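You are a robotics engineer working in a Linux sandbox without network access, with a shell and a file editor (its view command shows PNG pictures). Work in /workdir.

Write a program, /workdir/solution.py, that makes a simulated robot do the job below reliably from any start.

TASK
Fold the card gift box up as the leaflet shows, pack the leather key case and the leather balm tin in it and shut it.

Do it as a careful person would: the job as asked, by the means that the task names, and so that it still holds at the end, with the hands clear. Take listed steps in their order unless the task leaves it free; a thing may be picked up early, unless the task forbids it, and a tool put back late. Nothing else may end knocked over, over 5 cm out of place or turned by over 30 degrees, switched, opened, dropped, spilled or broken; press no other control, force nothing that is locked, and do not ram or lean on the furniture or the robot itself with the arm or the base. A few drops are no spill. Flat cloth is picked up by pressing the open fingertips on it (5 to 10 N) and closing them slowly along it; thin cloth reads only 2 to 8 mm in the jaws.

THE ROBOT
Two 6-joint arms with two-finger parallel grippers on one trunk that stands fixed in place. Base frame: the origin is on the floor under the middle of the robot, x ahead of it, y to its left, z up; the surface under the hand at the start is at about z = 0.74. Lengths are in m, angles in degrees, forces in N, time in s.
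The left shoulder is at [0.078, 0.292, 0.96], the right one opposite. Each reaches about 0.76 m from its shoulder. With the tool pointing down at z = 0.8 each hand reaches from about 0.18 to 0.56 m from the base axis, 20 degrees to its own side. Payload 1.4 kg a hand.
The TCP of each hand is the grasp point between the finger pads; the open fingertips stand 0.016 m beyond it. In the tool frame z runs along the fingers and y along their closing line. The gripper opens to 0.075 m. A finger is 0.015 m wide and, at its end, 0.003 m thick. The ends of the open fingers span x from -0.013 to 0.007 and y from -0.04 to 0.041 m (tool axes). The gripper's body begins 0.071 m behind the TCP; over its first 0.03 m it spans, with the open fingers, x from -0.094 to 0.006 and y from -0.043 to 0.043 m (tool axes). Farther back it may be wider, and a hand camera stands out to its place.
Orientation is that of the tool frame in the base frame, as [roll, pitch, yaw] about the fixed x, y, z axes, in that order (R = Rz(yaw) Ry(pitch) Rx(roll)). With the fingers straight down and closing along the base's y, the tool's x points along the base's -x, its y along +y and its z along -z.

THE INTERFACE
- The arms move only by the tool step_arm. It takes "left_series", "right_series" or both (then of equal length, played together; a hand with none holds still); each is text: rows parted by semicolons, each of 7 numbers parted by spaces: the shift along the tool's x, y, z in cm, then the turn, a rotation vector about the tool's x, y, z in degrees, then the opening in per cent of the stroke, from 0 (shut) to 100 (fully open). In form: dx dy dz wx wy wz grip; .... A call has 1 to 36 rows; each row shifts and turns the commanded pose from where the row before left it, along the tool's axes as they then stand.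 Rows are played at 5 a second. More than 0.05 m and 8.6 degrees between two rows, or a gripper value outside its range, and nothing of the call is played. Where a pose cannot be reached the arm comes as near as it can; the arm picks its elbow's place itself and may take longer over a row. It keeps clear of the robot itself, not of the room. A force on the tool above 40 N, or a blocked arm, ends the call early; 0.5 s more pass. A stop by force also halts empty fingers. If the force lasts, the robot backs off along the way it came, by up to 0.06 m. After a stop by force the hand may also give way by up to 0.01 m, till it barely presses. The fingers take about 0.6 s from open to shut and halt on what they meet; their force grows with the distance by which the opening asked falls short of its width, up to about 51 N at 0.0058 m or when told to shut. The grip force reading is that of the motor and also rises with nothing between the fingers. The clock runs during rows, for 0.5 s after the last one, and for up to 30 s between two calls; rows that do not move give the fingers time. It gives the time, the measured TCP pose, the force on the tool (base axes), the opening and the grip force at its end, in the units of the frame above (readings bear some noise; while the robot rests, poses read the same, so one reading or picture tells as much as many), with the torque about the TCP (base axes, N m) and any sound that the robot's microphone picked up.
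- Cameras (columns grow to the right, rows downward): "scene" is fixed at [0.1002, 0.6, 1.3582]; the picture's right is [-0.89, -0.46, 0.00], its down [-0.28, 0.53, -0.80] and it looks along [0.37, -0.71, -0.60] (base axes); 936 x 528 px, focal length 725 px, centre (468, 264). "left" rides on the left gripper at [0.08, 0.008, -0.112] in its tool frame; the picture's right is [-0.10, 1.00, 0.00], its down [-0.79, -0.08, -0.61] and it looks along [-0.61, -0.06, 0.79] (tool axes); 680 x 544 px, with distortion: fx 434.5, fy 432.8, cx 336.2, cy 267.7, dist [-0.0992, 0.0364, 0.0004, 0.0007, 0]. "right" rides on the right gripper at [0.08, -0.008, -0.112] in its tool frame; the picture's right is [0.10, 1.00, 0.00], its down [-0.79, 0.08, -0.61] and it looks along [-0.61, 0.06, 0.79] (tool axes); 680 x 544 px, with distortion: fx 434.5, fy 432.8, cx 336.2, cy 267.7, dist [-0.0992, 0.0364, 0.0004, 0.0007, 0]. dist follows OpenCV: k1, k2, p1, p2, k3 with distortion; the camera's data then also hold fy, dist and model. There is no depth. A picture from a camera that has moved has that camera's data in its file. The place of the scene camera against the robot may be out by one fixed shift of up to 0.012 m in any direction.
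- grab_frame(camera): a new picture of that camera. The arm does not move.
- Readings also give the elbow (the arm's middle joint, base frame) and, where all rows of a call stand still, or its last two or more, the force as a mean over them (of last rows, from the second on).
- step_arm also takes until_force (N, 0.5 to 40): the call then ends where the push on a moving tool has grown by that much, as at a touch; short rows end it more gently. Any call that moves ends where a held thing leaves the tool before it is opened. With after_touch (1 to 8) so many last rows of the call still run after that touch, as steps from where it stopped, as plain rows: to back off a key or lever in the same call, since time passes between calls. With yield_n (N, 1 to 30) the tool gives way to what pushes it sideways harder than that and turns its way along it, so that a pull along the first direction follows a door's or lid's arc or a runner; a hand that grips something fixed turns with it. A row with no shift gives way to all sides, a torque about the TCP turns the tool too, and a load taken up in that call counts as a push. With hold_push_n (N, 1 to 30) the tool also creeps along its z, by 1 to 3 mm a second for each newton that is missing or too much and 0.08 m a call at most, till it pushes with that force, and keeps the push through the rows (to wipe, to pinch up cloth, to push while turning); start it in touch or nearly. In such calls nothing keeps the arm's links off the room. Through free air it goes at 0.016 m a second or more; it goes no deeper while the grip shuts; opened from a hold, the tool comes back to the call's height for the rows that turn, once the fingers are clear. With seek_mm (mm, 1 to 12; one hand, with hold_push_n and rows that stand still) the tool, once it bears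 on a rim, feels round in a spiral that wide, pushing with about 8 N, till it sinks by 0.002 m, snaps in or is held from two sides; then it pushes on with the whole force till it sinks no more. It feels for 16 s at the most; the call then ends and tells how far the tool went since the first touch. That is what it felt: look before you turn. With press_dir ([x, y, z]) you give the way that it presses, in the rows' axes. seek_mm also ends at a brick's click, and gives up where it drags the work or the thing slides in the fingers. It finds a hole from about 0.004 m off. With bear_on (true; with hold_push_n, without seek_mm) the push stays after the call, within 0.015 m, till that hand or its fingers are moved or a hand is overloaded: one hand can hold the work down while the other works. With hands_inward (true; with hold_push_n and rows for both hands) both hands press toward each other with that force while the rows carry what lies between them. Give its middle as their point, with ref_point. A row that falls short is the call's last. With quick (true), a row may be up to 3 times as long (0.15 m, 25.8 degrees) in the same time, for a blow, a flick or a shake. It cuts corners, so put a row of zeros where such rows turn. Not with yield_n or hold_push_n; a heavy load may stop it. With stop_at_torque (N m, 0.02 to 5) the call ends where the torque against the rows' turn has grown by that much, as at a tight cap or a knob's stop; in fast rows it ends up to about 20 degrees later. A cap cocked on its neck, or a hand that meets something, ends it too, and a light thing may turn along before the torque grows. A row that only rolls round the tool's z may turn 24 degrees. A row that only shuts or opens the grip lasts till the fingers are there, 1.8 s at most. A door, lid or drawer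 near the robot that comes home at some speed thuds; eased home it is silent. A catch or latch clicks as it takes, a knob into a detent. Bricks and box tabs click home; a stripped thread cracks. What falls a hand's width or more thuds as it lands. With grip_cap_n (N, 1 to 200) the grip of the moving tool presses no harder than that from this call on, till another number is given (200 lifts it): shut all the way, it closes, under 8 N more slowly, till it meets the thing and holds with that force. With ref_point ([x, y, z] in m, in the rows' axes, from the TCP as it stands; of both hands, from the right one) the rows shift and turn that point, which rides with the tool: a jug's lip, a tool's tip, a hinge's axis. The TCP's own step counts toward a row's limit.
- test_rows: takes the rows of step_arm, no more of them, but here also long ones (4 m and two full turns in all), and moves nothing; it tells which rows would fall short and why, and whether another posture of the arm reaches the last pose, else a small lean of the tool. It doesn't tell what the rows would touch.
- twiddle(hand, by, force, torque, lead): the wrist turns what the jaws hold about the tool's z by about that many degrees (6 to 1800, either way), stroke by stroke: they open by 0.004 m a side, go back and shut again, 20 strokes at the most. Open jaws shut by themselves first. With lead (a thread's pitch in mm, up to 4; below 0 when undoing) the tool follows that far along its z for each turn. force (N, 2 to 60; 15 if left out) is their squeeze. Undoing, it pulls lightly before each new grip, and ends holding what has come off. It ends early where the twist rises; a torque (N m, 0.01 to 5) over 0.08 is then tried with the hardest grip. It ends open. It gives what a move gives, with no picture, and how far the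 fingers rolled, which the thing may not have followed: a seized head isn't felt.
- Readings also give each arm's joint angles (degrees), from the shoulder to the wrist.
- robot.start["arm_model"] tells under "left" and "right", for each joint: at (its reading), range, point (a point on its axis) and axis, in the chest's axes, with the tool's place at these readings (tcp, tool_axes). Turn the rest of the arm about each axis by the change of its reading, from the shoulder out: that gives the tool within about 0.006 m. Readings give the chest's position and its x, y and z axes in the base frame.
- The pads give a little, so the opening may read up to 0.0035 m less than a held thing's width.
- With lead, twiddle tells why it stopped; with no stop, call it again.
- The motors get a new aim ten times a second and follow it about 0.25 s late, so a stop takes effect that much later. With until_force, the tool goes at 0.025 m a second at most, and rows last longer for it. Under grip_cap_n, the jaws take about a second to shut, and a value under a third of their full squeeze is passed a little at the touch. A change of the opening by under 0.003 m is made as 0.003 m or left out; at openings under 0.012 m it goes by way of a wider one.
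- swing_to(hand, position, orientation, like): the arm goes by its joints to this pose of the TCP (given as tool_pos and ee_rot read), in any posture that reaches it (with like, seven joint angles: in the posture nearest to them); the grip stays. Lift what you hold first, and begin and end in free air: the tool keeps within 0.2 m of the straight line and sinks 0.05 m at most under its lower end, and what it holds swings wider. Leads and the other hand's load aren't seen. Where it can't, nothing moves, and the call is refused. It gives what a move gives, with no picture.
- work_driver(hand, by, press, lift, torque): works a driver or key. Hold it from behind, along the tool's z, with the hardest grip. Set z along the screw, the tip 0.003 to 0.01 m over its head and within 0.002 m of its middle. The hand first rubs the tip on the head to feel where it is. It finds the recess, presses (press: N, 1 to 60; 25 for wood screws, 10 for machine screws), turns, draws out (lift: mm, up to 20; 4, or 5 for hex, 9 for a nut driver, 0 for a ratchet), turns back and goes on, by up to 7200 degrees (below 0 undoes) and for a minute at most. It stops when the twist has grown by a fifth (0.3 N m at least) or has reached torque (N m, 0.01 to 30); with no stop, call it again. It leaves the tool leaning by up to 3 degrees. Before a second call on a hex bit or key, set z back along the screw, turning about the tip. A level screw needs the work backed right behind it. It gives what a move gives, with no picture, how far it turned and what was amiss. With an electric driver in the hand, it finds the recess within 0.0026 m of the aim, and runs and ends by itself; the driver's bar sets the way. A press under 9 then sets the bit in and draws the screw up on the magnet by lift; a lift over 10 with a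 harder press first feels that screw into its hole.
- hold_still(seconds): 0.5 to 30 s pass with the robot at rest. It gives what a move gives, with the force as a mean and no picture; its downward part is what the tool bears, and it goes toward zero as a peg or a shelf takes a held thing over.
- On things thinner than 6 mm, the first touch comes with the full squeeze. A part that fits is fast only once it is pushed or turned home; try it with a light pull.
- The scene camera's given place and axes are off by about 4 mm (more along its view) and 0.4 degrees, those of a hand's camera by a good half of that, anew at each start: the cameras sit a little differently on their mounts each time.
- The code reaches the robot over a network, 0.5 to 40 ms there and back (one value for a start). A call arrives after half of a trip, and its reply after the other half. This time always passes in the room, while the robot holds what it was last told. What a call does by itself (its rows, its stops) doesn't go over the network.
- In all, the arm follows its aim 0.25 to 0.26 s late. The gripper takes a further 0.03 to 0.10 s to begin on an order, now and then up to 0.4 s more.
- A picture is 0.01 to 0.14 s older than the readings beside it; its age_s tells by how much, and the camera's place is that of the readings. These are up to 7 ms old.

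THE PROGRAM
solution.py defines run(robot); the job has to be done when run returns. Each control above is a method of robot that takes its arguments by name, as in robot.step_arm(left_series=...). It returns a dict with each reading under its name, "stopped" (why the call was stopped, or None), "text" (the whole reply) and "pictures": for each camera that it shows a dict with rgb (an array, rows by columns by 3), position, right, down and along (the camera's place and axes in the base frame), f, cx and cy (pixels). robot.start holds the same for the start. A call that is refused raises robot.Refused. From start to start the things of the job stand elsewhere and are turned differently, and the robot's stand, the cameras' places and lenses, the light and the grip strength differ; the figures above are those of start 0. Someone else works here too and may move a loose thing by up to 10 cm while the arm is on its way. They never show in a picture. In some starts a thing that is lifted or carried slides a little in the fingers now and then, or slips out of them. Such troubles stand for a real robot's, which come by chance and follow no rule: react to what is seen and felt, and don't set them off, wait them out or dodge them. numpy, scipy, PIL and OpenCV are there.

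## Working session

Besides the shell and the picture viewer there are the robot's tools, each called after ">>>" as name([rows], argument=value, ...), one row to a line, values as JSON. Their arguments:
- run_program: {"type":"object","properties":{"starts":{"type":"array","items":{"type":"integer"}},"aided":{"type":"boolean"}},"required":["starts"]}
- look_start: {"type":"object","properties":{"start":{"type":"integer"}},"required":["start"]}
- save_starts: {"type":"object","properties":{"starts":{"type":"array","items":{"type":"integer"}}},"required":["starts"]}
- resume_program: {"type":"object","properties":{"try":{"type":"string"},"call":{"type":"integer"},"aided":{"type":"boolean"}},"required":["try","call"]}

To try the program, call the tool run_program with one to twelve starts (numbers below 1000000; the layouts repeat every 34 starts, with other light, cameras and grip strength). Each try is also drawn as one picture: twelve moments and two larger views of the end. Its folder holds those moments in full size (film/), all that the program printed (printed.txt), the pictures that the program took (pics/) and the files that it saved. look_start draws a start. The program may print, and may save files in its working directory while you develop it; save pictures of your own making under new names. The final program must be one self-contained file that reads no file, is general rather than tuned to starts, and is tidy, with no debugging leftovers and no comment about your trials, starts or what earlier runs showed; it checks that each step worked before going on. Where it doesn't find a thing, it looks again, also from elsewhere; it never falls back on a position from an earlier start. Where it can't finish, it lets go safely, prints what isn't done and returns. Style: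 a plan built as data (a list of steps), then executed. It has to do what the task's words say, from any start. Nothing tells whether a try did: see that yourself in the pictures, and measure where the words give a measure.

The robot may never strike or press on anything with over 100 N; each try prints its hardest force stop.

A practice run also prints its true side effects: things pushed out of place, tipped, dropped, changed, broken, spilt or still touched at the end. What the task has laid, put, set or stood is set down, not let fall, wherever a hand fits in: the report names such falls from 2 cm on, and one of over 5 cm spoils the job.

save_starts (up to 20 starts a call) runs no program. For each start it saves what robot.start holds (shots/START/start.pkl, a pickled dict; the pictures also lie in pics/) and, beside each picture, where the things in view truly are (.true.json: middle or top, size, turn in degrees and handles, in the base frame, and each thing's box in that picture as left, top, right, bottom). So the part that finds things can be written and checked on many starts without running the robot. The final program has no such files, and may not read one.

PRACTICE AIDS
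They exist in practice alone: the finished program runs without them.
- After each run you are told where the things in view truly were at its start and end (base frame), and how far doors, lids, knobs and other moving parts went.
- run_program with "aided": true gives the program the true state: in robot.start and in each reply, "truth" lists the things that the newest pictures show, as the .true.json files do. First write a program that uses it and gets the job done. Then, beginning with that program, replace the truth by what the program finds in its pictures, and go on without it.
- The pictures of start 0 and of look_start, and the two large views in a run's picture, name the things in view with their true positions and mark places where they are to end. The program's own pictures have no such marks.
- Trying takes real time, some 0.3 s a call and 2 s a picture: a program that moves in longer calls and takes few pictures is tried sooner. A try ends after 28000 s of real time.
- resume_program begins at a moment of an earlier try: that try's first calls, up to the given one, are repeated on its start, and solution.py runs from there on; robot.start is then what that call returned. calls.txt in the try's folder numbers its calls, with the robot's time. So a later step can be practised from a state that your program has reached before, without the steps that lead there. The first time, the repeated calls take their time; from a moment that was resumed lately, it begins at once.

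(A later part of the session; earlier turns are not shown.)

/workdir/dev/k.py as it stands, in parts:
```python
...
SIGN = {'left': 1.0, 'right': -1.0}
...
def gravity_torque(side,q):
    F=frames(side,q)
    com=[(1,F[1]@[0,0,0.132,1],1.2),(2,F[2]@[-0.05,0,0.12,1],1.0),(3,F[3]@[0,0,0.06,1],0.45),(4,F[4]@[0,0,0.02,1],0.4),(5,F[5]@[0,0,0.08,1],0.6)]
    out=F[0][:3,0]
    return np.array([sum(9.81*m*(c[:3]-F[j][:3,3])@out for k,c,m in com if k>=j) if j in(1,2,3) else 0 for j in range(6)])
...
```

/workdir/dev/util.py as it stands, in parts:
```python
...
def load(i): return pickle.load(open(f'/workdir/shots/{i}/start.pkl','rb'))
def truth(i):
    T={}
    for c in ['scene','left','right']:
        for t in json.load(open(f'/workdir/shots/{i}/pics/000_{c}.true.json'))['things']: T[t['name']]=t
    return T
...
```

```bash
cd /workdir/dev; cat rt0.py
```

```text
from scipy.optimize import least_squares
LAG=np.array([0.28,0.36,0.3,0.24,0.26,0.24])
SAG=np.array([0,0.048,0.025,0.71,0,0]); SLACK=np.array([-0.14,-0.02,-0.01,-0.025,-0.04,-0.04])
def gravity_torque(side,q):
    F=frames(side,q)
    com=[(1,F[1]@[0,0,0.132,1],1.2),(2,F[2]@[-0.05,0,0.12,1],1.0),(3,F[3]@[0,0,0.06,1],0.45),(4,F[4]@[0,0,0.02,1],0.4),(5,F[5]@[0,0,0.08,1],0.6)]
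    out=F[0][:3,0]
    return np.array([sum(9.81*m*(c[:3]-F[j][:3,3])@out for k,c,m in com if k>=j) if j in(1,2,3) else 0 for j in range(6)])
KP=np.array([80,80,80,15,10,10.])
def joint_torque(side,q,force,at=(0,0,0.015)):
    F=frames(side,q);p=(F[6]@[*at,1])[:3];s=SIGN[side]
    axes=[-s*F[0][:3,2],F[1][:3,1],F[2][:3,1],F[3][:3,1],-s*F[4][:3,0],-s*F[5][:3,2]]
    return np.array([u@np.cross(p-f[:3,3],force) for u,f in zip(axes,F)])
def shift(v): return T_of(v,np.eye(3))
def log6(T): return np.r_[T[:3,3],Rot.from_matrix(T[:3,:3]).as_rotvec()]
inv=np.linalg.inv
PRIOR=np.array([1,1,1,4,1,4, .5,.5,.5, .25,.25,.25, 15,15,4])
class Arm:
    def __init__(self,side,reply):
        self.side=side; self.cmd=read_pose(reply,side); self.read=self.cmd; self.grip=100.; self.cal=np.zeros(15); self.lens=np.zeros(3)
        self.q=ik(side,self.read)[0]; self.way=np.zeros(6); self.views=[]; self.goal=self.q; self.lead=np.zeros(6)
    def note(self,reply):
        self.read=read_pose(reply,self.side); q=ik(self.side,self.read)[0]
        self.way=np.clip(self.way+(q-self.q)/0.3,-1,1); self.q=q
        self.force=np.array(reply.get(self.side+'_mean force',reply[self.side+'_ft_force'])); self.gap=reply[self.side+'_finger_gap']
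    def actual(self,q=None,way=None,cal=None,sag=None):
        if q is None: q,way=self.q,self.way
        cal=self.cal if cal is None else cal
        sag=SAG*gravity_torque(self.side,q) if sag is None else sag
        return shift(cal[12:]*1e-3)@fk(self.side,q+cal[:6]+sag+(0 if way is None else SLACK*way))@shift(cal[6:9]*1e-3+[0.0016,0,0])
    def camera(self,cal=None):
        cal=self.cal if cal is None else cal
        return shift(self.lens)@mount(self.side)@twist(np.r_[0,0,0,np.radians(cal[9:12])])
    def joints_for(self,T):
        q,spare=ik(self.side,shift(-self.cal[12:]*1e-3)@T@shift(-self.cal[6:9]*1e-3-[0.0016,0,0]))
        q=q-self.cal[:6]-SAG*gravity_torque(self.side,q)
        return q,min(spare,(q-LIMITS[:,0]).min(),(LIMITS[:,1]-q).min())
    def aim(self): return self.actual(self.goal)
    def command(self,q,push=None):
        self.lead=np.clip(self.lead+(q-self.goal)/0.1,-1,1);self.goal=q
        dq=0 if push is None else np.degrees(joint_torque(self.side,q,*push)/KP)
        return fk(self.side,q+LAG*self.lead+dq)
def calibrate(arms,B0):
    def res(x):
        R=[];B=T_of(B0[:3,3]+[x[30]*1e-3,x[31]*1e-3,0],Rz(x[32])@B0[:3,:3])
        for i,a in enumerate(arms):
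            c=x[15*i:15*i+15];M=inv(a.camera(c))
            for v in a.views:
                e=log6(inv(a.actual(v['q'],v['way'],c,v['sag']))@B@v['cam']@M)
                R+=list(e[:3]/0.0007)+list(np.degrees(e[3:])/0.15)
        return np.r_[R,x/np.r_[PRIOR,PRIOR,15,15,3]]
    x=np.zeros(33);r=res(x);J=np.stack([(res(x+e*1e-3)-r)/1e-3 for e in np.eye(33)],1)
    for k in range(6):
        w=np.ones(len(r)) if k<2 else 1/np.sqrt(1+(r/2.5)**2)
        x=x-np.linalg.lstsq(J*w[:,None],r*w,rcond=None)[0];r=res(x)
    for i,a in enumerate(arms): a.cal=x[15*i:15*i+15]
    return T_of(B0[:3,3]+[x[30]*1e-3,x[31]*1e-3,0],Rz(x[32])@B0[:3,:3]),np.sqrt(np.mean(r[:-33]**2))
def blend(A,B,u):
    return T_of(A[:3,3]+(B[:3,3]-A[:3,3])*u,A[:3,:3]@Rot.from_rotvec(Rot.from_matrix(A[:3,:3].T@B[:3,:3]).as_rotvec()*u).as_matrix())
def apart(A,B):
    e=log6(inv(A)@B);return np.linalg.norm(e[:3]),np.degrees(np.linalg.norm(e[3:]))
class Rig:
    def __init__(self,robot):
        self.robot=robot;self.arms={s:Arm(s,robot.start) for s in SIGN};self.calls=0;self.note(robot.start)
    def note(self,r):
        self.reply=r
        for a in self.arms.values(): a.note(r)
        if 'truth' in r: self.truth={t['name'].replace('card gift box ',''):t for t in r['truth']}
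    def play(self,paths,**opt):
        n=max(len(p) for p in paths.values());P={}
        for s,p in paths.items():
            a=self.arms[s];P[s]=[(a.cmd,a.grip)]
            for T,g,*push in p:
                q,spare=a.joints_for(T)
                if spare<0: log('UNREACH',s,spare,q)
                P[s].append((a.command(q,push or None),P[s][-1][1] if g is None else g))
            P[s]+=[P[s][-1]]*(n-len(p))
        rows={s:[] for s in P}
        for i in range(n):
            m=max(int(np.ceil(max(d/0.045,t/8.2,1e-9))) for d,t in(apart(P[s][i][0],P[s][i+1][0]) for s in P))
            for s in P: rows[s]+=rows_between(P[s][i][0],P[s][i+1][0],P[s][i+1][1],n=m)
        total=len(next(iter(rows.values())));k=int(np.ceil(total/36));cut=np.linspace(0,total,k+1).astype(int)
        for i,j in zip(cut,cut[1:]):
            if CHECK:
                t=self.robot.test_rows(**{s+'_series':txt(rows[s][i:j]) for s in rows})['text'];self.calls+=1
                if 'short' in t: log('SHORT',t);raise Short()
            r=self.robot.step_arm(**{s+'_series':txt(rows[s][i:j]) for s in rows},**opt);self.calls+=1;self.note(r)
            if r['stopped']: break
        for s,a in self.arms.items():
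            if s in P: a.cmd,a.grip=P[s][-1]
            if r['stopped'] or 'hold_push_n' in opt: a.cmd=a.read;a.goal=a.q;a.lead=np.zeros(6)
        if r['stopped']: log('STOP',r['stopped'])
        HIST.append({s:dict(cmd=ik(s,a.cmd)[0],q=a.q,F=a.force,M=r[s+'_moment']) for s,a in self.arms.items()});pickle.dump(HIST,open('hist.pkl','wb'))
        return r
    def line(self,s,T,grip=None,step=0.03,turn=7.0,start=None):
        A=self.arms[s].aim() if start is None else start;d,t=apart(A,T);n=int(np.ceil(max(d/step,t/turn,1e-9)))
        return [(blend(A,T,(i+1)/n),grip) for i in range(n)]
    def sweep(self,s,T,grip=None,start=None):
        a=self.arms[s];A=a.aim() if start is None else start;q0=a.joints_for(A)[0];q1=a.joints_for(T)[0]
        n=int(np.ceil(max(np.abs(q1-q0).max()/6.5,apart(A,T)[0]/0.035,apart(A,T)[1]/7,1)))
        return [(a.actual(q0+(q1-q0)*(i+1)/n),grip) for i in range(n-1)]+[(T,grip)]
    def look(self,cam):
        r=self.robot.grab_frame(camera=cam);self.calls+=1
        if 'truth' in r: self.truth={t['name'].replace('card gift box ',''):t for t in r['truth']}
        return r['pictures'][cam]
    def survey(self,s,B):
        a=self.arms[s];p=self.look(s)
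        C,info=fit_camera(p,a.actual()@a.camera(),B,hand_mask(p,s,a.gap))
        return p,C,info
HIST=[];CHECK=True
class Short(Exception): pass
LOG=open('log.txt','w')
def log(*a): print(*a,file=LOG,flush=True)
PARK={s:T_of([0.2,0.5*SIGN[s],0.95],Rz(50*SIGN[s])@DOWN) for s in SIGN}
def tool(tip,z,x=None,y=None,at=(0,0,0.015)):
    z=np.array(z,float);z/=np.linalg.norm(z)
    if x is None: x=np.cross(y,z)
    x=np.array(x,float);x-=z*(x@z);x/=np.linalg.norm(x)
    R=np.array([x,np.cross(z,x),z]).T
    return T_of(np.array(tip)-R@at,R)
def cal_poses(s,c,n=8):
    rng=np.random.default_rng(1);P=[]
    pts=np.array([[0,0.04,.016],[0,-.04,.016],[-.094,.06,-.071],[-.094,-.06,-.071],[.095,0,-.1]])
    while len(P)<40:
        q=np.array([rng.uniform(0,70),rng.uniform(0,70),rng.uniform(30,130),rng.uniform(0,85),rng.uniform(55,125),rng.uniform(-110,110)])
        T=fk(s,q); W=pts@T[:3,:3].T+T[:3,3]
        if T[2,2]>-0.65 or W[:,2].min()<0.79 or W[:,2].min()>0.86 or W[:,0].max()>c[0]+0.13 or W[:,0].min()<0.2 or ik(s,T)[1]<5: continue
        o=(T@mount(s))[:3,3]; d=T[:3,:3]@np.array([-0.4,0,0.92])
        if d[2]>-0.55 or np.linalg.norm((o+d*(0.74-o[2])/d[2]-c)[:2])>0.09: continue
        P.append(q)
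    P=np.array(P);Z=P/P.std(0);pick=[int(np.argmin(P[:,5]))]
    while len(pick)<n: pick.append(int(np.argmax(np.min([np.linalg.norm(Z-Z[k],axis=1) for k in pick],0))))
    return sorted(P[pick],key=lambda q:q[5])
def do_calibration(rig):
    b=rig.truth['card gift box'];B=T_of([*b['centre'][:2],0.7415],Rz(b['yaw']))
    rig.play({s:rig.sweep(s,PARK[s]) for s in SIGN})
    for s,a in rig.arms.items():
        pics=[]
        for q in cal_poses(s,B[:3,3]):
            T=a.actual(q);rig.play({s:rig.sweep(s,T)+[(T,None)]})
            p,C,info=rig.survey(s,B);pics.append(p['rgb'])
            if info['med']<0.6: a.views.append(dict(q=a.q,way=a.way,sag=SAG*gravity_torque(s,a.q),cam=inv(B)@C))
            log(s,info['n'],round(info['med'],2))
        p=dict(p,rgb=np.percentile(np.array(pics),85,axis=0).astype(np.uint8));a.lens,i=fit_fingers(p,s,a.gap);log('lens',a.lens,i['n'],i['med'])
        rig.play({s:rig.sweep(s,PARK[s])})
    rig.B,e=calibrate(list(rig.arms.values()),B);log('cal',e,[a.cal.round(1) for a in rig.arms.values()],log6(inv(B)@rig.B))
def save(rig,name='state'):
    pickle.dump(dict(arms={s:a.__dict__ for s,a in rig.arms.items()},rest={k:v for k,v in rig.__dict__.items() if k not in('robot','arms','reply')}),open(f'{name}_{rig.calls}.pkl','wb'));log('SAVED',name,rig.calls)
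def restore(rig,path):
    d=pickle.load(open(path,'rb'))
    for s in d['arms']: rig.arms[s].__dict__.update(d['arms'][s])
    rig.__dict__.update(d['rest'])
def angles(rig): return ' '.join('%s=%.0f'%(''.join(w[0] for w in k.split()) if ' ' in k else k,t['now']) for k,t in sorted(rig.truth.items()) if abs(t.get('now',0))>0.7)
def report(rig,tag,s):
    a=rig.arms[s];tip=(inv(rig.B)@a.actual()@[0,0,0.015,1])[:3]*1000;aim=(inv(rig.B)@a.aim()@[0,0,0.015,1])[:3]*1000
    b=rig.truth.get('card gift box',{})
    log(tag,s,'tip',tip.round(1),'aim',aim.round(1),'F',(rig.B[:3,:3].T@a.force).round(1),'gap',a.gap,'|',angles(rig),b.get('centre'),b.get('yaw'),b.get('tilt'),rig.reply.get('sound',''))

def either(a,T,tip=(0,0,0.015)):
    U=T@shift(tip)@T_of([0,0,0],Rz(180))@shift(-np.array(tip))
    return max((T,U),key=lambda X:a.joints_for(X)[1])
def frame_fns(B):
    return (lambda x,y,z:(B@[x/1000,y/1000,z/1000,1])[:3]),(lambda x,y,z:B[:3,:3]@[x,y,z])
def start7(robot):
    rig=Rig(robot);restore(rig,'/workdir/runs/006_start7/state_38.pkl');B=rig.B;cal={s:a.cal for s,a in rig.arms.items()}
    restore(rig,'/workdir/runs/005_start7/state_35.pkl');rig.B=B
    for a in rig.arms.values(): a.goal=ik(a.side,a.cmd)[0];a.lead=np.zeros(6);a.cal=cal[a.side]
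    return rig
def true_box(rig):
    b=rig.truth['card gift box'];rig.B=T_of([*b['centre'][:2],0.7415],Rz(b['yaw']));return frame_fns(rig.B)
```

```bash
cd /workdir/dev; cat vis0.py vis1.py
```

```text
HALF=[(0,-175.8),(30.5,-175.8),(32,-178.7),(64.5,-178.7),(66,-175.8),(81.2,-175.8),(84.3,-121),(88,-121),(88,-66),(90.4,-66),(90.4,-125.3),(126,-125.3),(136.2,-106),(136.2,-65.5),(138,-65.5),(138,64),(136.2,64),(136.2,102),(126,121),(90.5,121),(90.5,65),(87,65),(87,118),(83,118),(83,124),(88,124.8),(94.2,127.2),(100.3,132.1),(107.5,140.1),(116.5,153.7),(125.4,170),(125.4,218),(83,233),(83,241),(77.5,241),(65.5,283.5),(0,283.5)]
OUTLINE=np.array(HALF[1:-1]+[(-x,y) for x,y in HALF[-2:0:-1]],float)/1000
SLOTS=[np.array([(x0,-64),(x0,-59.4),(x1,-59.4),(x1,-64)],float)/1000 for x0,x1 in((29.5,66),(-66,-29.5))]
def samples(poly,step=0.004,trim=0.0015):
    P=[];N=[];I=[]
    for k,(a,b) in enumerate(zip(poly,np.roll(poly,-1,0))):
        L=np.linalg.norm(b-a)
        if L<0.004: continue
        t=(b-a)/L
        for u in np.linspace(trim,L-trim,max(2,int(L/step))):
            P.append(a+t*u);N.append([t[1],-t[0]]);I.append(k)
    return np.array(P),np.array(N),np.array(I)
def cam_pose(p):
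    R=np.array([p['right'],p['down'],p['along']],float).T
    u,_,v=np.linalg.svd(R)
    return T_of(p['position'],u@v)
def project(p,C,X):
    Y=(X-C[:3,3])@C[:3,:3]; z=np.maximum(Y[...,2],1e-3)
    x=Y[...,0]/z;y=Y[...,1]/z
    if 'dist' in p:
        k1,k2,p1,p2,k3=p['dist'];r=np.minimum(x*x+y*y,2.0);s=1+k1*r+k2*r*r+k3*r**3
        x,y=x*s+2*p1*x*y+p2*(r+2*x*x),y*s+p1*(r+2*y*y)+2*p2*x*y
    return np.stack([p['f']*x+p['cx']-0.5,p.get('fy',p['f'])*y+p['cy']-0.5],-1)
def mount(side):
    s=SIGN[side]; r=np.array([-0.0971*s,0.9953,0.0011]);a=np.array([-0.6099,-0.0594*s,0.7902]);d=np.cross(a,r)
    u,_,v=np.linalg.svd(np.array([r,d,a]).T)
    return T_of([0.079,0.0079*s,-0.1122],u@v)
def hand_mask(p,side,gap):
    m=np.zeros(p['rgb'].shape[:2],np.uint8);C=mount(side)
    for s in(1,-1):
        F=np.array([(x,s*(gap*500+y),z) for x0,x1,t,z in((-7,7,3,16),(-38,8,8,-17),(-75,9,25,-56),(-94,9,25,-71)) for x in(x0,x1) for y in(0,t)])/1000
        cv2.fillConvexPoly(m,cv2.convexHull(project(p,C,F).astype(np.int32)),1)
    B=np.array([(9,y,z) for y in(-62,62) for z in(-65,-90)])/1000
    cv2.fillConvexPoly(m,cv2.convexHull(project(p,C,B).astype(np.int32)),1)
    return cv2.dilate(m,np.ones((19,19),np.uint8))
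def twist(x): return T_of(x[:3],Rot.from_rotvec(x[3:6]).as_matrix())
def find_edges(img,mask,uv,n,reach):
    t=np.arange(-reach-2,reach+3,dtype=np.float32)
    Q=(uv[:,None]+t[None,:,None]*n[:,None]).astype(np.float32)
    v=cv2.remap(img,Q[...,0],Q[...,1],cv2.INTER_LINEAR,borderMode=cv2.BORDER_REPLICATE)
    bad=cv2.remap(mask,Q[...,0],Q[...,1],cv2.INTER_NEAREST,borderMode=cv2.BORDER_CONSTANT,borderValue=1)[:,1:-1]>0
    g=v[:,:-2]-v[:,2:]
    peak=(g[:,1:-1]>=g[:,:-2])&(g[:,1:-1]>g[:,2:])&~bad[:,1:-1]
    score=np.where(peak,np.minimum(g[:,1:-1],0.3)*(1-0.5*np.abs(t[2:-2])/reach),0)
    k=score.argmax(1)+1;i=np.arange(len(k))
    a,b,c=g[i,k-1],g[i,k],g[i,k+1]
    off=t[1:-1][k]+0.5*(a-c)/np.minimum(a-2*b+c,-1e-6)
    return off,(score.max(1)>0)&(b>0.12)&~bad[:,reach+1]
def fit_camera(p,C,B,mask,verbose=False):
    g=cv2.GaussianBlur(p['rgb'][...,1].astype(np.float32),(0,0),0.8); g/=np.percentile(g,80)
    parts=[samples(OUTLINE)]+[samples(s,0.003) for s in SLOTS]
    P=np.vstack([a[0] for a in parts]);N=np.vstack([a[1] for a in parts]);slot=np.arange(len(P))>=len(parts[0][0])
    I=np.concatenate([a[2]+100*k for k,a in enumerate(parts)])
    slit=(np.abs(np.abs(P[:,0])-0.089)<0.003)&(np.abs(P[:,1])<0.122)
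    P=np.c_[P,np.full(len(P),0.0015)]@B[:3,:3].T+B[:3,3];N=np.c_[N,np.zeros(len(N))]@B[:3,:3].T
    Tn=np.cross([0,0,1],N)
    for reach in(50,40,30,20,12,8,5,3,3):
        facing=((C[:3,3]-P)*N).sum(1)>0
        X=P-np.outer(facing&~slot,[0,0,SIDE])
        uv=project(p,C,X);t=project(p,C,X+Tn*1e-3)-uv;n=np.c_[t[:,1],-t[:,0]];n/=np.linalg.norm(n,axis=1)[:,None]+1e-9
        n*=np.sign(((project(p,C,X+N*1e-3)-uv)*n).sum(1))[:,None]
        off,ok=find_edges(g,mask,uv,n,reach)
        ok&=~slit if reach>5 else ~(slit&facing)
        x=np.zeros(6)
        J=np.stack([((project(p,C@twist(e*1e-5),X)-uv)*n).sum(1)/1e-5 for e in np.eye(6)],1)[ok];r=off[ok]
        pr=np.diag([1/0.01]*3+[1/0.06]*3)*reach*0.3 if reach>5 else np.eye(6)
        for k in range(6):
            w=1/(1+((r-J@x)/(reach*(0.6 if k<2 else 0.2)))**2)
            x=np.linalg.solve(J.T@(J*w[:,None])+pr@pr,J.T@(w*r))
        C=C@twist(x)
    res=r-J@x
    return C,dict(n=ok.sum(),rms=np.sqrt(np.mean(res**2)),med=np.median(np.abs(res)),cov=np.linalg.inv(J.T@J),uv=uv[ok],nrm=n[ok],off=off[ok],X=X[ok],I=I[ok],res=res,facing=facing[ok],scale=np.abs(((project(p,C,X+N*1e-3)-project(p,C,X))*n).sum(1))[ok],P=((P-B[:3,3])@B[:3,:3])[ok])
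SIDE=0.003
FINGER_EDGES=np.array([[(5.7,2.3,12.3),(6.2,6.35,-12.2)],[(4.7,0.6,14.8),(4.7,2.0,14.8)],[(2.7,0,14.8),(-4.3,0,14.8)],[(-9.2,0,11.8),(-24.1,0,-7.2)]])/1000
def fit_fingers(p,side,gap,edges=None):
    edges=FINGER_EDGES if edges is None else edges
    g=np.log(cv2.GaussianBlur(p['rgb'][...,0].astype(np.float32),(0,0),0.8)+25)*-0.7
    P=[];Tn=[];mid=[];I=[]
    for s in(1,-1):
        for k,((a,b),n) in enumerate(zip(edges,(14,8,6,14))):
            for u in np.linspace(0,1,n):
                P.append((a+(b-a)*u+[0,gap/2,0])*[1,s,1]);Tn.append((b-a)*[1,s,1]);mid.append([0,s*(gap/2+0.001),0.0]);I.append(k)
    P,Tn,mid,I=map(np.array,(P,Tn,mid,I))
    C=mount(side);none=np.zeros(g.shape,np.uint8)
    for reach in(28,16,8,4,3):
        uv=project(p,C,P);t=project(p,C,P+Tn*0.01)-uv;n=np.c_[t[:,1],-t[:,0]];n/=np.linalg.norm(n,axis=1)[:,None]
        n*=np.sign(((uv-project(p,C,mid))*n).sum(1))[:,None]
        off,ok=find_edges(g,none,uv,n,reach)
        if ok.sum()<20: return None,None
        J=np.stack([((project(p,C,P-e*1e-5)-uv)*n).sum(1)/1e-5 for e in np.eye(3)],1)[ok];r=off[ok];x=np.zeros(3)
        for k in range(6):
            w=1/(1+((r-J@x)/(reach*(0.6 if k<2 else 0.2)))**2)
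            x=np.linalg.solve(J.T@(J*w[:,None])+np.eye(3)*(reach*20)**2,J.T@(w*r))
        C=T_of(C[:3,3]+x,C[:3,:3])
    res=r-J@x
    return C[:3,3]-mount(side)[:3,3],dict(n=ok.sum(),med=np.median(np.abs(res)),res=res,I=I[ok],P=P[ok],uv=uv[ok])
```

```bash
cd /workdir/dev; cat col.py util.py e5.py e7.py
```

```text
from k import *
exec(open('/workdir/dev/box0.py').read())
from scipy.spatial import cKDTree, ConvexHull
def hull_pts(V,step):
    V=np.array(V,float);H=ConvexHull(V);P=[]
    for t in H.simplices:
        a,b,c=V[t];n=int(np.ceil(max(np.linalg.norm(b-a),np.linalg.norm(c-a),np.linalg.norm(c-b))/step))
        P+=[a+(b-a)*i/n+(c-a)*j/n for i in range(n+1) for j in range(n+1-i)]
    P=np.array(P);_,i=np.unique(np.round(P/(step*.7)),axis=0,return_index=True)
    return np.vstack([P[i],V[H.vertices]])
def cub(x,y,z): return [(a,b,c) for a in x for b in y for c in z]
def cyl(a,b,r):
    a,b=np.array(a,float),np.array(b,float);d=(b-a)/np.linalg.norm(b-a);u=np.cross(d,[.3,.5,.8]);u/=np.linalg.norm(u);v=np.cross(d,u)
    return [p+r*(np.cos(t)*u+np.sin(t)*v) for p in(a,b) for t in np.arange(0,6.28,.7854)]
FING_V=[(x,y,z) for x0,x1,t,z in((-5,5,2.3,15),(-9,6,2.6,12),(-30,6,6.3,-12),(-75,6,22,-55),(-94,6,22,-71)) for x in(x0,x1) for y in(0,t)]
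FING=hull_pts(FING_V,7)/1000
PARTS={s:[cub((-94,6),(-43,43),(-101,-71)),cyl((-44,0,-101),(-44,0,-200),31),cub((0,85),(8*SIGN[s]-9,8*SIGN[s]+9),(-128,-112)),cub((68,100),(8*SIGN[s]-15,8*SIGN[s]+15),(-134,-100))] for s in SIGN}
HAND={s:np.vstack([hull_pts(p,12) for p in PARTS[s]])/1000 for s in SIGN}
LINKS={1:cyl((0,0,0),(0,0,264),45),2:cyl((-45,0,10),(-60,0,245),38),3:cub((-32,32),(-38,38),(-30,60)),4:cyl((-45,0,0),(45,0,0),32)}
LINKP={k:hull_pts(v,20)/1000 for k,v in LINKS.items()}
def xf(T,P): return P@T[:3,:3].T+T[:3,3]
def cloud(s,T,gap):
    q,sp=ik(s,T);F=frames(s,q);f=FING+[0,gap/2,0]
    return dict(fing=xf(T,np.vstack([f,f*[1,-1,1]])),hand=xf(T,HAND[s]),arm=np.vstack([xf(F[k],LINKP[k]) for k in(2,3,4)]),q=q,spare=sp)
def box_dist(P,lo,hi): return np.linalg.norm(np.maximum(np.maximum(np.array(lo)-P,P-hi),0),axis=1).min()
def plate(c): return box_dist(np.vstack([c['fing'],c['hand'],c['arm']]),[-.1,-.47,.85],[.13,.47,.895])
def leaflet(c,xl):
    P=np.vstack([c['fing'],c['hand'],c['arm']]);h=np.clip((P[:,0]-xl)*.5+(P[:,2]-.74)*.866,0,.3)
    d=np.hypot(P[:,0]-xl-h*.5,P[:,2]-.74-h*.866);inside=((P[:,0]-xl)*.866-(P[:,2]-.74)*.5>0)&(h<.3)
    return np.where(inside,-d,d).min()
def arms_dist(a,b): return cKDTree(np.vstack([a['fing'],a['hand'],a['arm']])).query(np.vstack([b['fing'],b['hand'],b['arm']]))[0].min()
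PANP={n:hull_pts([(x,y,z) for x,y in v[3] for z in(-1.5,1.5)],5)/1000 for n,v in PANELS.items()}
def box_cloud(B,ang,skip=()):
    T=panel_poses(B,ang);return np.vstack([xf(T[n],PANP[n]) for n in T if n not in skip])
def draw(name,B,ang,hands,views=((200,50),(180,89),(270,10)),centre=None,scale=900):
    polys=[];T=panel_poses(B,ang)
    def solid(V,col):
        V=np.array(V);H=ConvexHull(V)
        for t,e in zip(H.simplices,H.equations): polys.append((V[t],np.array(col)*(0.55+0.45*abs(e[:3]@[.3,.5,.8]))))
    for n in T: solid(xf(T[n],np.array([(x,y,z) for x,y in PANELS[n][3] for z in(-1.5,1.5)])/1000),(150,200,230))
    for s,(U,gap) in hands.items():
        col=(230,140,90) if s=='left' else (90,200,110);F=frames(s,ik(s,U)[0]);f=np.array(FING_V)/1000+[0,gap/2,0]
        for V in[f,f*[1,-1,1]]+[np.array(p)/1000 for p in PARTS[s]]: solid(xf(U,V),col)
        for k,V in LINKS.items(): solid(xf(F[k],np.array(V)/1000),np.array(col)*.7)
    solid(cub((-.1,.13),(-.47,.47),(.85,.895)),(120,120,120))
    c=B[:3,3]+[0,0,.05] if centre is None else centre;out=[]
    for az,el in views:
        d=Rz(az)@Ry(-el)@[1,0,0];r=Rz(az)@[0,1,0];u=np.cross(d,r);im=np.full((520,520,3),40,np.uint8);zb=np.full((520,520),-9.)
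        for V,col in polys:
            p=np.c_[(V-c)@r,-(V-c)@u]*scale+260;z=(V-c)@d
            lo=np.clip(p.min(0).astype(int),0,519);hi=np.clip(p.max(0).astype(int)+2,0,520)
            if (hi<=lo).any(): continue
            A=np.c_[p,np.ones(3)]
            if abs(np.linalg.det(A))<1e-3: continue
            m=np.zeros((hi[1]-lo[1],hi[0]-lo[0]),np.uint8);cv2.fillConvexPoly(m,np.round(p-lo).astype(np.int32),1)
            k=np.linalg.solve(A,z);Z=np.clip(k[0]*np.arange(lo[0],hi[0])[None]+k[1]*np.arange(lo[1],hi[1])[:,None]+k[2],z.min(),z.max())
            sl=np.s_[lo[1]:hi[1],lo[0]:hi[0]];ok=(m>0)&(Z>zb[sl]);zb[sl][ok]=Z[ok];im[sl][ok]=col
        out.append(im)
    im=np.hstack(out)
    if name: cv2.imwrite(name,im)
    return im
def Bof(x,y,yaw): return T_of([x,y,.7415],Rz(yaw))
def crease_tool(B,h,o,along,phi,beta,sg,point,at=(0,0,.015)):
    """tool rolled by phi about the crease; point=(out,up) mm from the crease"""
    o=np.array([*o,0.]);t=np.array([o[1],-o[0],0]);R0=np.array([np.cross(sg*o,[0,0,-1]),sg*o,[0,0,-1]]).T
    R=Rot.from_rotvec(t*np.radians(phi)).as_matrix()@R0@Ry(-beta)
    p=(np.array([*h,0])+t*along+o*point[0]+[0,0,point[1]])/1000
    return B@T_of(p-R@at,R)
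import pickle,json,numpy as np,cv2
def load(i): return pickle.load(open(f'/workdir/shots/{i}/start.pkl','rb'))
def truth(i):
    T={}
    for c in ['scene','left','right']:
        for t in json.load(open(f'/workdir/shots/{i}/pics/000_{c}.true.json'))['things']: T[t['name']]=t
    return T
def loadpic(base):
    p=json.load(open(base+'.json')); p['rgb']=cv2.imread(base+'.png')[:,:,::-1].copy(); return p
def proj(p,X):
    X=np.asarray(X,float)-np.array(p['position'])
    x=X@np.array(p['right']);y=X@np.array(p['down']);z=X@np.array(p['along'])
    x=x/z;y=y/z
    if 'dist' in p:
        k1,k2,p1,p2,k3=p['dist'];r=x*x+y*y;s=1+k1*r+k2*r*r+k3*r**3
        x,y=x*s+2*p1*x*y+p2*(r+2*x*x),y*s+p1*(r+2*y*y)+2*p2*x*y
    return np.stack([p['f']*x+p['cx'],p.get('fy',p['f'])*y+p['cy']],-1)
CHECK=False
def run(robot):
    rig=Rig(robot);restore(rig,'/workdir/runs/011_start18/state_68.pkl');W,D=frame_fns(rig.B);s='right';a=rig.arms[s]
    H=240.5-3.9+7;L=43;back=24
    def P(phi,gap,z=1.5):
        u=np.radians(phi);y=np.array(D(0,np.cos(u),np.sin(u)));zz=np.array(D(0,np.sin(u),-np.cos(u)))
        sg=1 if np.cross(y,zz)[0]<0 else -1
        at=(0,-sg*(gap/2000+0.001),0.015)
        return tool(W(6,H-back,z),zz,y=sg*y,at=at),at
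    g=74
    rig.play({s:rig.line(s,shift([0,0,0.04])@a.aim())});
    T,at=P(-2.4,g,40);rig.play({s:rig.sweep(s,T,g/.75)},grip_cap_n=200)
    T,at=P(-2.4,g,6);rig.play({s:rig.line(s,T,step=.01)});report(rig,'hover',s);rig.look(s)
    T,at=P(-2,g,1.5);F=np.array([0,0,-22.])
    rig.play({s:[(T,None,F*k/3,at) for k in(0,1,2,3,3,3,3)]});report(rig,'down',s)
    T,at=P(-2,68,1.5)
    rig.play({s:[(T,0,F,at)]*8},grip_cap_n=22);report(rig,'pinch',s);log(rig.reply[s+'_grip_force']);save(rig)
    def Q(th):
        u=np.radians(th);ex,ez=back+L*np.cos(u),L*np.sin(u)
        T,at=P(np.degrees(np.arctan2(ez,ex)),np.hypot(ex,ez)+1);return (T,0,F,at)
    for th in range(0,70,8):
        rig.play({s:[Q(th)]});report(rig,th,s);log(rig.reply[s+'_grip_force'])
        if th in(24,40): rig.look(s)
    rig.look(s)
    save(rig);T=Q(65)[0]
    rig.play({s:[(T,90)]*3});report(rig,'open',s)
    rig.play({s:rig.line(s,shift([0,0,0.06])@T)});report(rig,'up',s)
    robot.hold_still(seconds=5);rig.look(s);report(rig,'up',s)
CHECK=False
def run(robot):
    rig=Rig(robot);restore(rig,'/workdir/runs/016_start18/state_106.pkl');W,D=frame_fns(rig.B);s='right';a=rig.arms[s]
    def hinge(): return 240.5-3.9+(-0.043-rig.truth['card gift box']['centre'][1])*1000
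    def now(): return rig.truth['lid flap']['now']
    def G(th,r=17,z=0):
        u=np.radians(th);e=np.array([0,np.cos(u),np.sin(u)]);p=np.array([6,hinge(),z])+r*e
        return tool(W(*p),D(*-e),x=[-1,0,0] if 0 else D(1,0,0))
    F=np.array([0,0,-6.])
    def go(th0,th1,g=0):
        n=max(1,int(abs(th1-th0)/7));rig.play({s:[(G(th0+(th1-th0)*(i+1)/n),g,F) for i in range(n)]},grip_cap_n=200);report(rig,th1,s)
    for peak,t,back in((90,10,70),(90,20,70),(90,30,75),(120,10,90),(120,20,90),(120,30,90)):
        go(now(),peak);robot.hold_still(seconds=t);go(peak,back);rig.play({s:[(G(back),35)]*3});report(rig,'REST',s)
        if t==30: robot.hold_still(seconds=10);rig.play({s:[(G(back),35)]});report(rig,'REST',s)
        rig.play({s:[(G(now()),35)]*2+[(G(now()),0)]*3});report(rig,'grip',s)
```

View /workdir/start0/pics/000_scene.png

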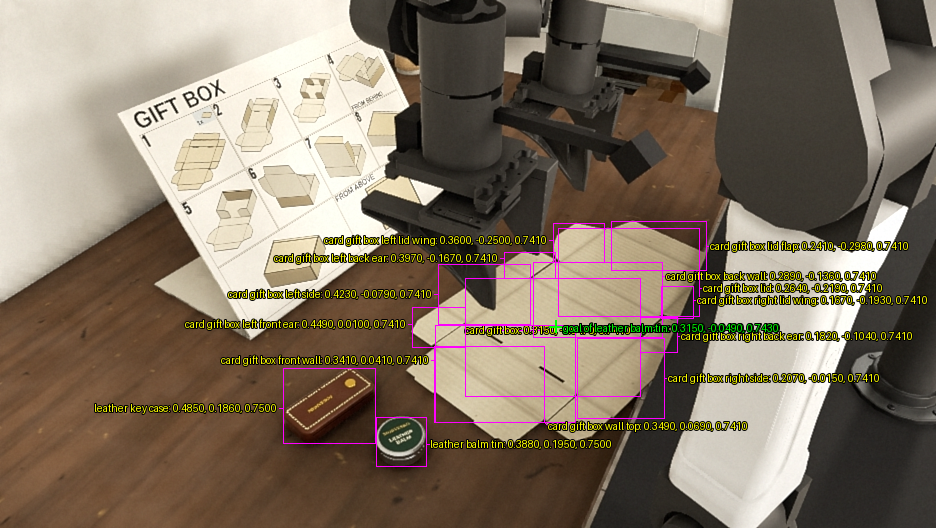

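```bash
cd /workdir; ls tmp pics | head -80; cat shots/0/pics/000_scene.true.json | head -c 5000; ls runs/018_start18 runs/018_start18/film
```

```text
pics:

tmp:
a.png
b.png
c.py
c2.py
c3.py
c4.py
c5.py
c6.py
c7.py
f.py
fit.pkl
k.py
leaf.png
leaf.py
mean.npy
ov.py
ov0.png
ov1.png
ov2.png
p.py
rect.py
t.py
t2.py
{"time_s": 0.0, "things": [{"name": "card gift box", "centre": [0.315, -0.047, 0.741], "size": [0.173, 0.133, 0.003], "yaw": 164.0, "tilt": 0, "foot_top_z": [0.74, 0.743], "box": [465, 278, 640, 396]}, {"name": "leather key case", "centre": [0.485, 0.186, 0.75], "size": [0.1, 0.048, 0.02], "yaw": -106.0, "tilt": 0, "foot_top_z": [0.74, 0.76], "box": [283, 368, 375, 443]}, {"name": "card gift box inside", "top": [0.315, -0.049, 0.743], "size": [0.146, 0.096], "yaw": 164.0}, {"name": "leather balm tin", "centre": [0.388, 0.195, 0.75], "size": [0.052, 0.052, 0.021], "yaw": -122.0, "tilt": 0, "foot_top_z": [0.74, 0.761], "box": [376, 417, 426, 466]}, {"name": "card gift box back wall", "centre": [0.289, -0.136, 0.741], "moves": "turns", "axis": [-0.96, 0.28, 0.0], "pivot": [0.296, -0.111, 0.741], "now": -0.0, "shut_open": [90.0, 0.0], "box": [533, 262, 662, 337]}, {"name": "card gift box left back ear", "centre": [0.397, -0.167, 0.741], "handles": [[0.381, -0.185, 0.741]], "moves": "turns", "axis": [-0.96, 0.28, 0.0], "pivot": [0.405, -0.14, 0.741], "now": 0.0, "shut_open": [90.0, 0.0], "box": [504, 252, 555, 278]}, {"name": "card gift box lid", "centre": [0.264, -0.219, 0.741], "moves": "turns", "axis": [-0.96, 0.28, 0.0], "pivot": [0.282, -0.16, 0.741], "now": -0.0, "shut_open": [90.0, 0.0], "box": [558, 228, 699, 316]}, {"name": "card gift box left side", "centre": [0.423, -0.079, 0.741], "moves": "turns", "axis": [-0.28, -0.96, 0.0], "pivot": [0.398, -0.072, 0.741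], "now": -0.0, "shut_open": [90.0, 0.0], "box": [438, 264, 530, 324]}, {"name": "card gift box right back ear", "centre": [0.182, -0.104, 0.741], "handles": [[0.18, -0.126, 0.741]], "moves": "turns", "axis": [-0.96, 0.28, 0.0], "pivot": [0.189, -0.076, 0.741], "now": 0.0, "shut_open": [90.0, 0.0], "box": [640, 317, 677, 352]}, {"name": "card gift box right side", "centre": [0.207, -0.015, 0.741], "moves": "turns", "axis": [0.28, 0.96, 0.0], "pivot": [0.232, -0.023, 0.741], "now": -0.0, "shut_open": [90.0, 0.0], "box": [577, 338, 664, 418]}, {"name": "card gift box left lid wing", "centre": [0.36, -0.25, 0.741], "handles": [[0.372, -0.267, 0.741]], "moves": "turns", "axis": [-0.28, -0.96, 0.0], "pivot": [0.343, -0.242, 0.741], "now": 0.0, "shut_open": [90.0, 0.0], "box": [553, 223, 604, 262]}, {"name": "card gift box front wall", "centre": [0.341, 0.041, 0.741], "moves": "turns", "axis": [0.96, -0.28, 0.0], "pivot": [0.334, 0.017, 0.741], "now": -0.0, "shut_open": [90.0, 0.0], "box": [435, 325, 575, 422]}, {"name": "card gift box right lid wing", "centre": [0.167, -0.193, 0.741], "handles": [[0.148, -0.201, 0.741]], "moves": "turns", "axis": [0.28, 0.96, 0.0], "pivot": [0.186, -0.196, 0.741], "now": 0.0, "shut_open": [90.0, 0.0], "box": [661, 286, 693, 318]}, {"name": "card gift box wall top", "centre": [0.349, 0.069, 0.741], "moves": "turns", "axis": [0.96, -0.28, 0.0], "pivot": [0.348, 0.066, 0.741], "now": -0.0, "shut_open": [90.0, 0.0], "box": [434, 346, 544, 422]}, {"name": "card gift box left front ear", "centre": [0.449, 0.01, 0.741], "handles": [[0.445, 0.035, 0.741]], "moves": "turns", "axis": [0.96, -0.28, 0.0], "pivot": [0.441, -0.018, 0.741], "now": -0.0, "shut_open": [90.0, 0.0], "box": [412, 307, 465, 347]}, {"name": "card gift box lid flap", "centre": [0.241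, -0.298, 0.741], "handles": [[0.237, -0.312, 0.741]], "moves": "turns", "axis": [-0.96, 0.28, 0.0], "pivot": [0.247, -0.278, 0.741], "now": 0.0, "shut_open": [90.0, 0.0], "box": [611, 221, 706, 270]}]}runs/018_start18:
calls.txt
film
film.png
hist.pkl
log.txt
printed.txt
solution.py

runs/018_start18/film:
00_131s.png
01_144s.png
02_144s.png
03_171s.png
04_208s.png
05_220s.png
06_220s.png
07_236s.png
08_264s.png
09_301s.png
10_301s.png
11_316s.png
```

View /workdir/tmp/leaf.png

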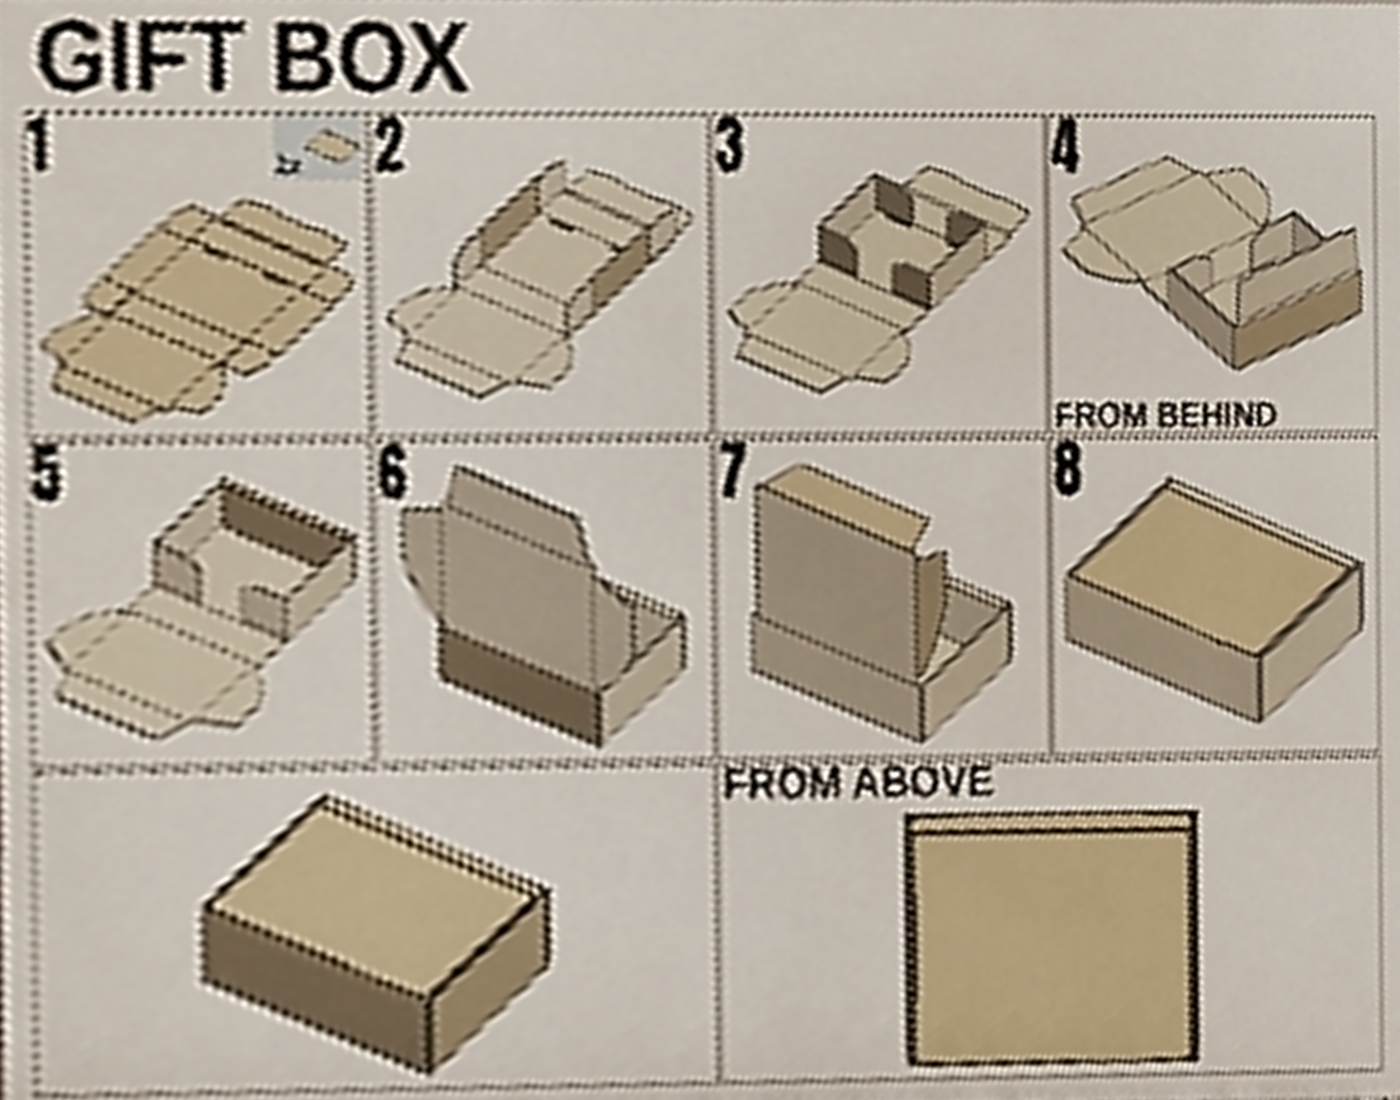

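```bash
cd /workdir; cat /tmp/f1.py; cat /tmp/f2.py; cat runs/018_start18/printed.txt | head -30
```

```text
import sys;sys.path.insert(0,'/workdir/dev')
from col import *
def seq(B,n,along,beta,sg,top=148,roll=35):
    _,h,o,_=PANELS[n];L=51 if n[0] in 'si' else 43
    P=[crease_tool(B,h,o,along,0,beta,sg,(L-35,1.5)),crease_tool(B,h,o,along,roll,beta,sg,(20,15))]
    for th in(90,top): u=np.radians(th);P.append(crease_tool(B,h,o,along,th-90,beta,sg,(20*np.cos(u),20*np.sin(u))))
    return P
def best(B,n,s,top=148,xl=9):
    out=(-99,)
    for sg in(1,-1):
        for beta in(-30,-15,0,15,30):
            for along in((-30,0,30) if n[0]!='w' else (0,)):
                P=seq(B,n,along,beta,sg,top);m=min(ik(s,T)[1] for T in P)
                if m>out[0]:
                    C=[cloud(s,T,g) for T,g in zip(P,(.075,.05,.003,.003))]
                    m=min(m,min(plate(c) for c in C)*1000-20,min(c['hand'][:,2].min() for c in C)*1000-748,min(leaflet(c,xl) for c in C)*1000-5)
                    if m>out[0]: out=(m,sg,beta,along)
    return out
if __name__=='__main__':
  for yaw in(180,165,150,135):
    print('yaw',yaw)
    for x in(.36,.40,.44):
        print(x,' | '.join('y%.2f '%y+' '.join('%s%s%3.0f'%(n[-1],s[0],best(Bof(x,y,yaw),n,s,xl=x+.19)[0]) for n in('side+','side-') for s in('right','left')) for y in(-.15,-.08,0,.08)))
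import sys;sys.path.insert(0,'/workdir/dev')
from col import *
def seq(B,n,along,beta,sg,top,roll):
    _,h,o,_=PANELS[n];L=51 if n[0] in 'si' else 58 if n[0]=='t' else 43
    P=[crease_tool(B,h,o,along,0,beta,sg,(L-35,1.5)),crease_tool(B,h,o,along,roll,beta,sg,(20,15))]
    for th in(90,top): u=np.radians(th);P.append(crease_tool(B,h,o,along,th-90,beta,sg,(20*np.cos(u),20*np.sin(u))))
    return P
def ev(B,n,s,sg,beta,along,top,xl,roll=42):
    P=seq(B,n,along,beta,sg,top,roll);C=[cloud(s,T,g) for T,g in zip(P,(.075,.05,.003,.003))]
    return min(c['spare'] for c in C),min(plate(c) for c in C)*1000-20,min(c['hand'][:,2].min() for c in C)*1000-743,min(leaflet(c,xl) for c in C)*1000
def table(n,s,top,poses,alongs=(-30,0,30)):
    print('==',n,s)
    R=[]
    for sg in(1,-1):
        for beta in(-30,-15,0,10,20,30):
            for along in alongs:
                if min(ik(s,T)[1] for B,xl in poses for T in seq(B,n,along,beta,sg,top,42))<-10: continue
                E=np.array([ev(B,n,s,sg,beta,along,top,xl) for B,xl in poses]).min(0);R.append((min(E[0]*2,*E[1:]),sg,beta,along,E.round(0)))
    for r in sorted(R,key=lambda r:-r[0])[:4]: print(r[1:])
if __name__=='__main__':
  for yaw,y in((150,-.04),(150,.02),(160,-.02)):
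    print('#### yaw',yaw,'y',y)
    poses=[(Bof(.37,y,yaw),.55),(Bof(.42,y,yaw),.68)]
    table('side+','right',146,poses);table('side-','right',146,poses);table('top','left',115,poses,(0,))
```

```bash
cd /workdir/dev; cat > /tmp/l1.py <<'E'
import sys;sys.path.insert(0,'/workdir/dev')
from k import *
from util import *
for i in range(34):
    T=truth(i);b=T.get('card gift box');k=T.get('leather key case');t=T.get('leather balm tin')
    f=lambda o:'%.3f %6.3f %4.0f'%(*o['centre'][:2],o['yaw']%360) if o else '-'
    print(i,f(b),'|',f(k),'|',f(t))
import glob
for f in ['/workdir/runs/008_start18/hist.pkl','/workdir/runs/005_start7/hist.pkl']:
  try:H=pickle.load(open(f,'rb'))
  except Exception as e: print(e);continue
  for s in SIGN:
    print(f,s);p=None
    for h in H[:24]:
        h=h[s]
        if p is not None and np.abs(h['q']-p).max()>1: print(np.sign(h['q']-p).astype(int),(h['cmd']-h['q']).round(2),gravity_torque(s,h['q'])[1:4].round(1))
        p=h['q']
E
python3 /tmp/l1.py
```

```text
0 0.315 -0.047  164 | 0.485  0.186  254 | 0.388  0.195  238
1 0.355 -0.043  174 | 0.516  0.162  336 | 0.388  0.188  284
2 0.433 -0.108  141 | 0.572  0.154   80 | 0.470  0.189  247
3 0.349 -0.044  208 | 0.488  0.270   83 | 0.357  0.184  260
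4 0.479 -0.181  177 | 0.637  0.129  115 | 0.508  0.139  271
5 0.455 -0.190  181 | 0.583  0.000  241 | 0.459  0.041  299
6 0.493 -0.204  211 | 0.638  0.017  158 | 0.477  0.091  264
7 0.377 -0.043  183 | 0.469  0.227  188 | 0.362  0.222  245
8 0.407 -0.038  190 | 0.516  0.215   30 | 0.405  0.184  280
9 0.448 -0.058  148 | 0.567  0.209  339 | 0.443  0.249  278
10 0.483  0.036  183 | 0.642  0.298  248 | 0.507  0.284  252
11 0.439  0.047  199 | 0.531  0.297  253 | 0.407  0.284  301
12 0.437 -0.006  168 | 0.585  0.298  317 | 0.480  0.270  239
13 0.479 -0.077  183 | 0.576  0.225  139 | 0.473  0.246  297
14 0.431 -0.070  186 | 0.534  0.201  120 | 0.417  0.195  288
15 0.460 -0.148  207 | 0.514  0.144  115 | 0.392  0.195  284
16 0.350 -0.060  157 | 0.453  0.205   30 | 0.350  0.193  286
17 0.435 -0.008  175 | 0.573  0.260  292 | 0.423  0.246  271
18 0.475 -0.043  185 | 0.587  0.223  161 | 0.428  0.226  305
19 0.429 -0.101  210 | 0.566  0.169  277 | 0.430  0.129  266
20 0.326 -0.162  147 | 0.457  0.083  175 | 0.341  0.088  251
21 0.390 -0.143  158 | 0.486  0.190  268 | 0.388  0.190  273
22 0.458 -0.222  205 | 0.590  0.088  304 | 0.489  0.077  286
23 0.363 -0.088    9 | 0.464  0.281  198 | 0.325  0.278  299
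24 0.500 -0.179  204 | 0.592  0.123  288 | 0.492  0.094  279
25 0.490 -0.078  150 | 0.626  0.160   65 | 0.534  0.166  269
26 0.467 -0.198  348 | 0.637  0.137  289 | 0.533  0.134  240
27 0.520 -0.066  163 | 0.639  0.240  111 | 0.544  0.222  246
28 0.472 -0.182  174 | 0.536  0.063  298 | 0.375  0.083  294
29 0.470 -0.132  201 | 0.592  0.126   42 | 0.436  0.123  257
30 0.457 -0.190  178 | 0.535  0.077  252 | 0.436  0.061  263
31 0.534 -0.169  173 | 0.633  0.062  161 | 0.471  0.056  270
32 0.344 -0.029  183 | 0.478  0.202   31 | 0.321  0.215  283
33 0.495 -0.111  186 | 0.617  0.165  268 | 0.510  0.128  288
/workdir/runs/008_start18/hist.pkl left
[ 1  1 -1 -1 -1 -1] [ 0.09  0.84 -0.94  0.36 -0.09 -0.29] [10.   5.3  0.6]
[ 1  1 -1  1  1  1] [ 0.09  1.92 -3.38  2.06  0.21  0.63] [11.8  4.5 -0.3]
[ 1 -1  1 -1 -1  1] [ 0.21 -0.72  0.55 -0.24 -0.07  0.06] [6.8 4.5 0.7]
[-1  1 -1  1 -1  1] [-0.23  0.61 -0.36  0.16 -0.47  0.33] [11.3  5.   0.2]
[ 1 -1  1  1  1  1] [ 0.07 -0.21 -0.17  0.54  0.34  0.04] [10.5  4.7  0.1]
[-1 -1  1 -1 -1  1] [-0.23 -0.53  0.46 -0.55 -0.32  0.21] [8.6 5.1 0.5]
[-1  1  1 -1 -1  1] [-0.14  0.14  0.64 -0.8  -0.39  0.07] [8.4 4.3 0.7]
[ 1  1 -1  1  1  1] [ 0.15  0.1   0.46 -0.58  0.21  0.13] [12.2  5.1  0.2]
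[-1 -1  1  1 -1 -1] [-0.53 -0.46  0.82 -0.05 -0.43 -0.59] [5.4 4.9 0. ]
[ 1  1 -1 -1 -1  1] [ 0.07  0.88 -1.14  0.09 -0.16  0.25] [12.2  5.3  0.5]
/workdir/runs/008_start18/hist.pkl right
[ 1  1 -1 -1  1 -1] [ 0.29  0.1   0.99 -0.81  0.68  0.05] [11.8  4.9  0.1]
[-1 -1  1 -1 -1  1] [-0.15 -0.53 -0.17  0.39 -0.2   0.2 ] [9.4 4.9 0.3]
[ 1  1 -1  1  1  1] [ 0.06  0.46 -0.72  0.51  0.63  0.28] [11.6  4.7 -0.1]
[ 1 -1  1 -1  1  1] [ 0.43 -0.97  0.81 -0.41  0.43  0.39] [7.  4.9 0.3]
[ 1  1 -1  1  1  1] [ 0.14  0.67 -0.68  0.34  0.34  0.66] [11.4  4.9  0. ]
[-1 -1  1 -1 -1  1] [-0.29 -0.35 -0.07 -0.04 -0.55  0.29] [8.3 4.4 0.7]
[ 1  1 -1  1  1  1] [ 0.05  0.92 -1.28  0.75  0.27  0.31] [10.3  4.9  0.4]
[-1  1 -1  1 -1  1] [-0.06  0.35 -0.32  0.55 -0.32  0.14] [11.5  5.2  0.4]
[-1 -1  1  1  1 -1] [ 0.05  0.2  -0.06  0.06  0.19 -0.31] [5.3 4.8 0. ]
[ 1  1  1 -1  1 -1] [ 0.04 -0.38  0.41 -0.16  0.22 -0.28] [6.4 3.2 0.8]
[Errno 2] No such file or directory: '/workdir/runs/005_start7/hist.pkl'
```

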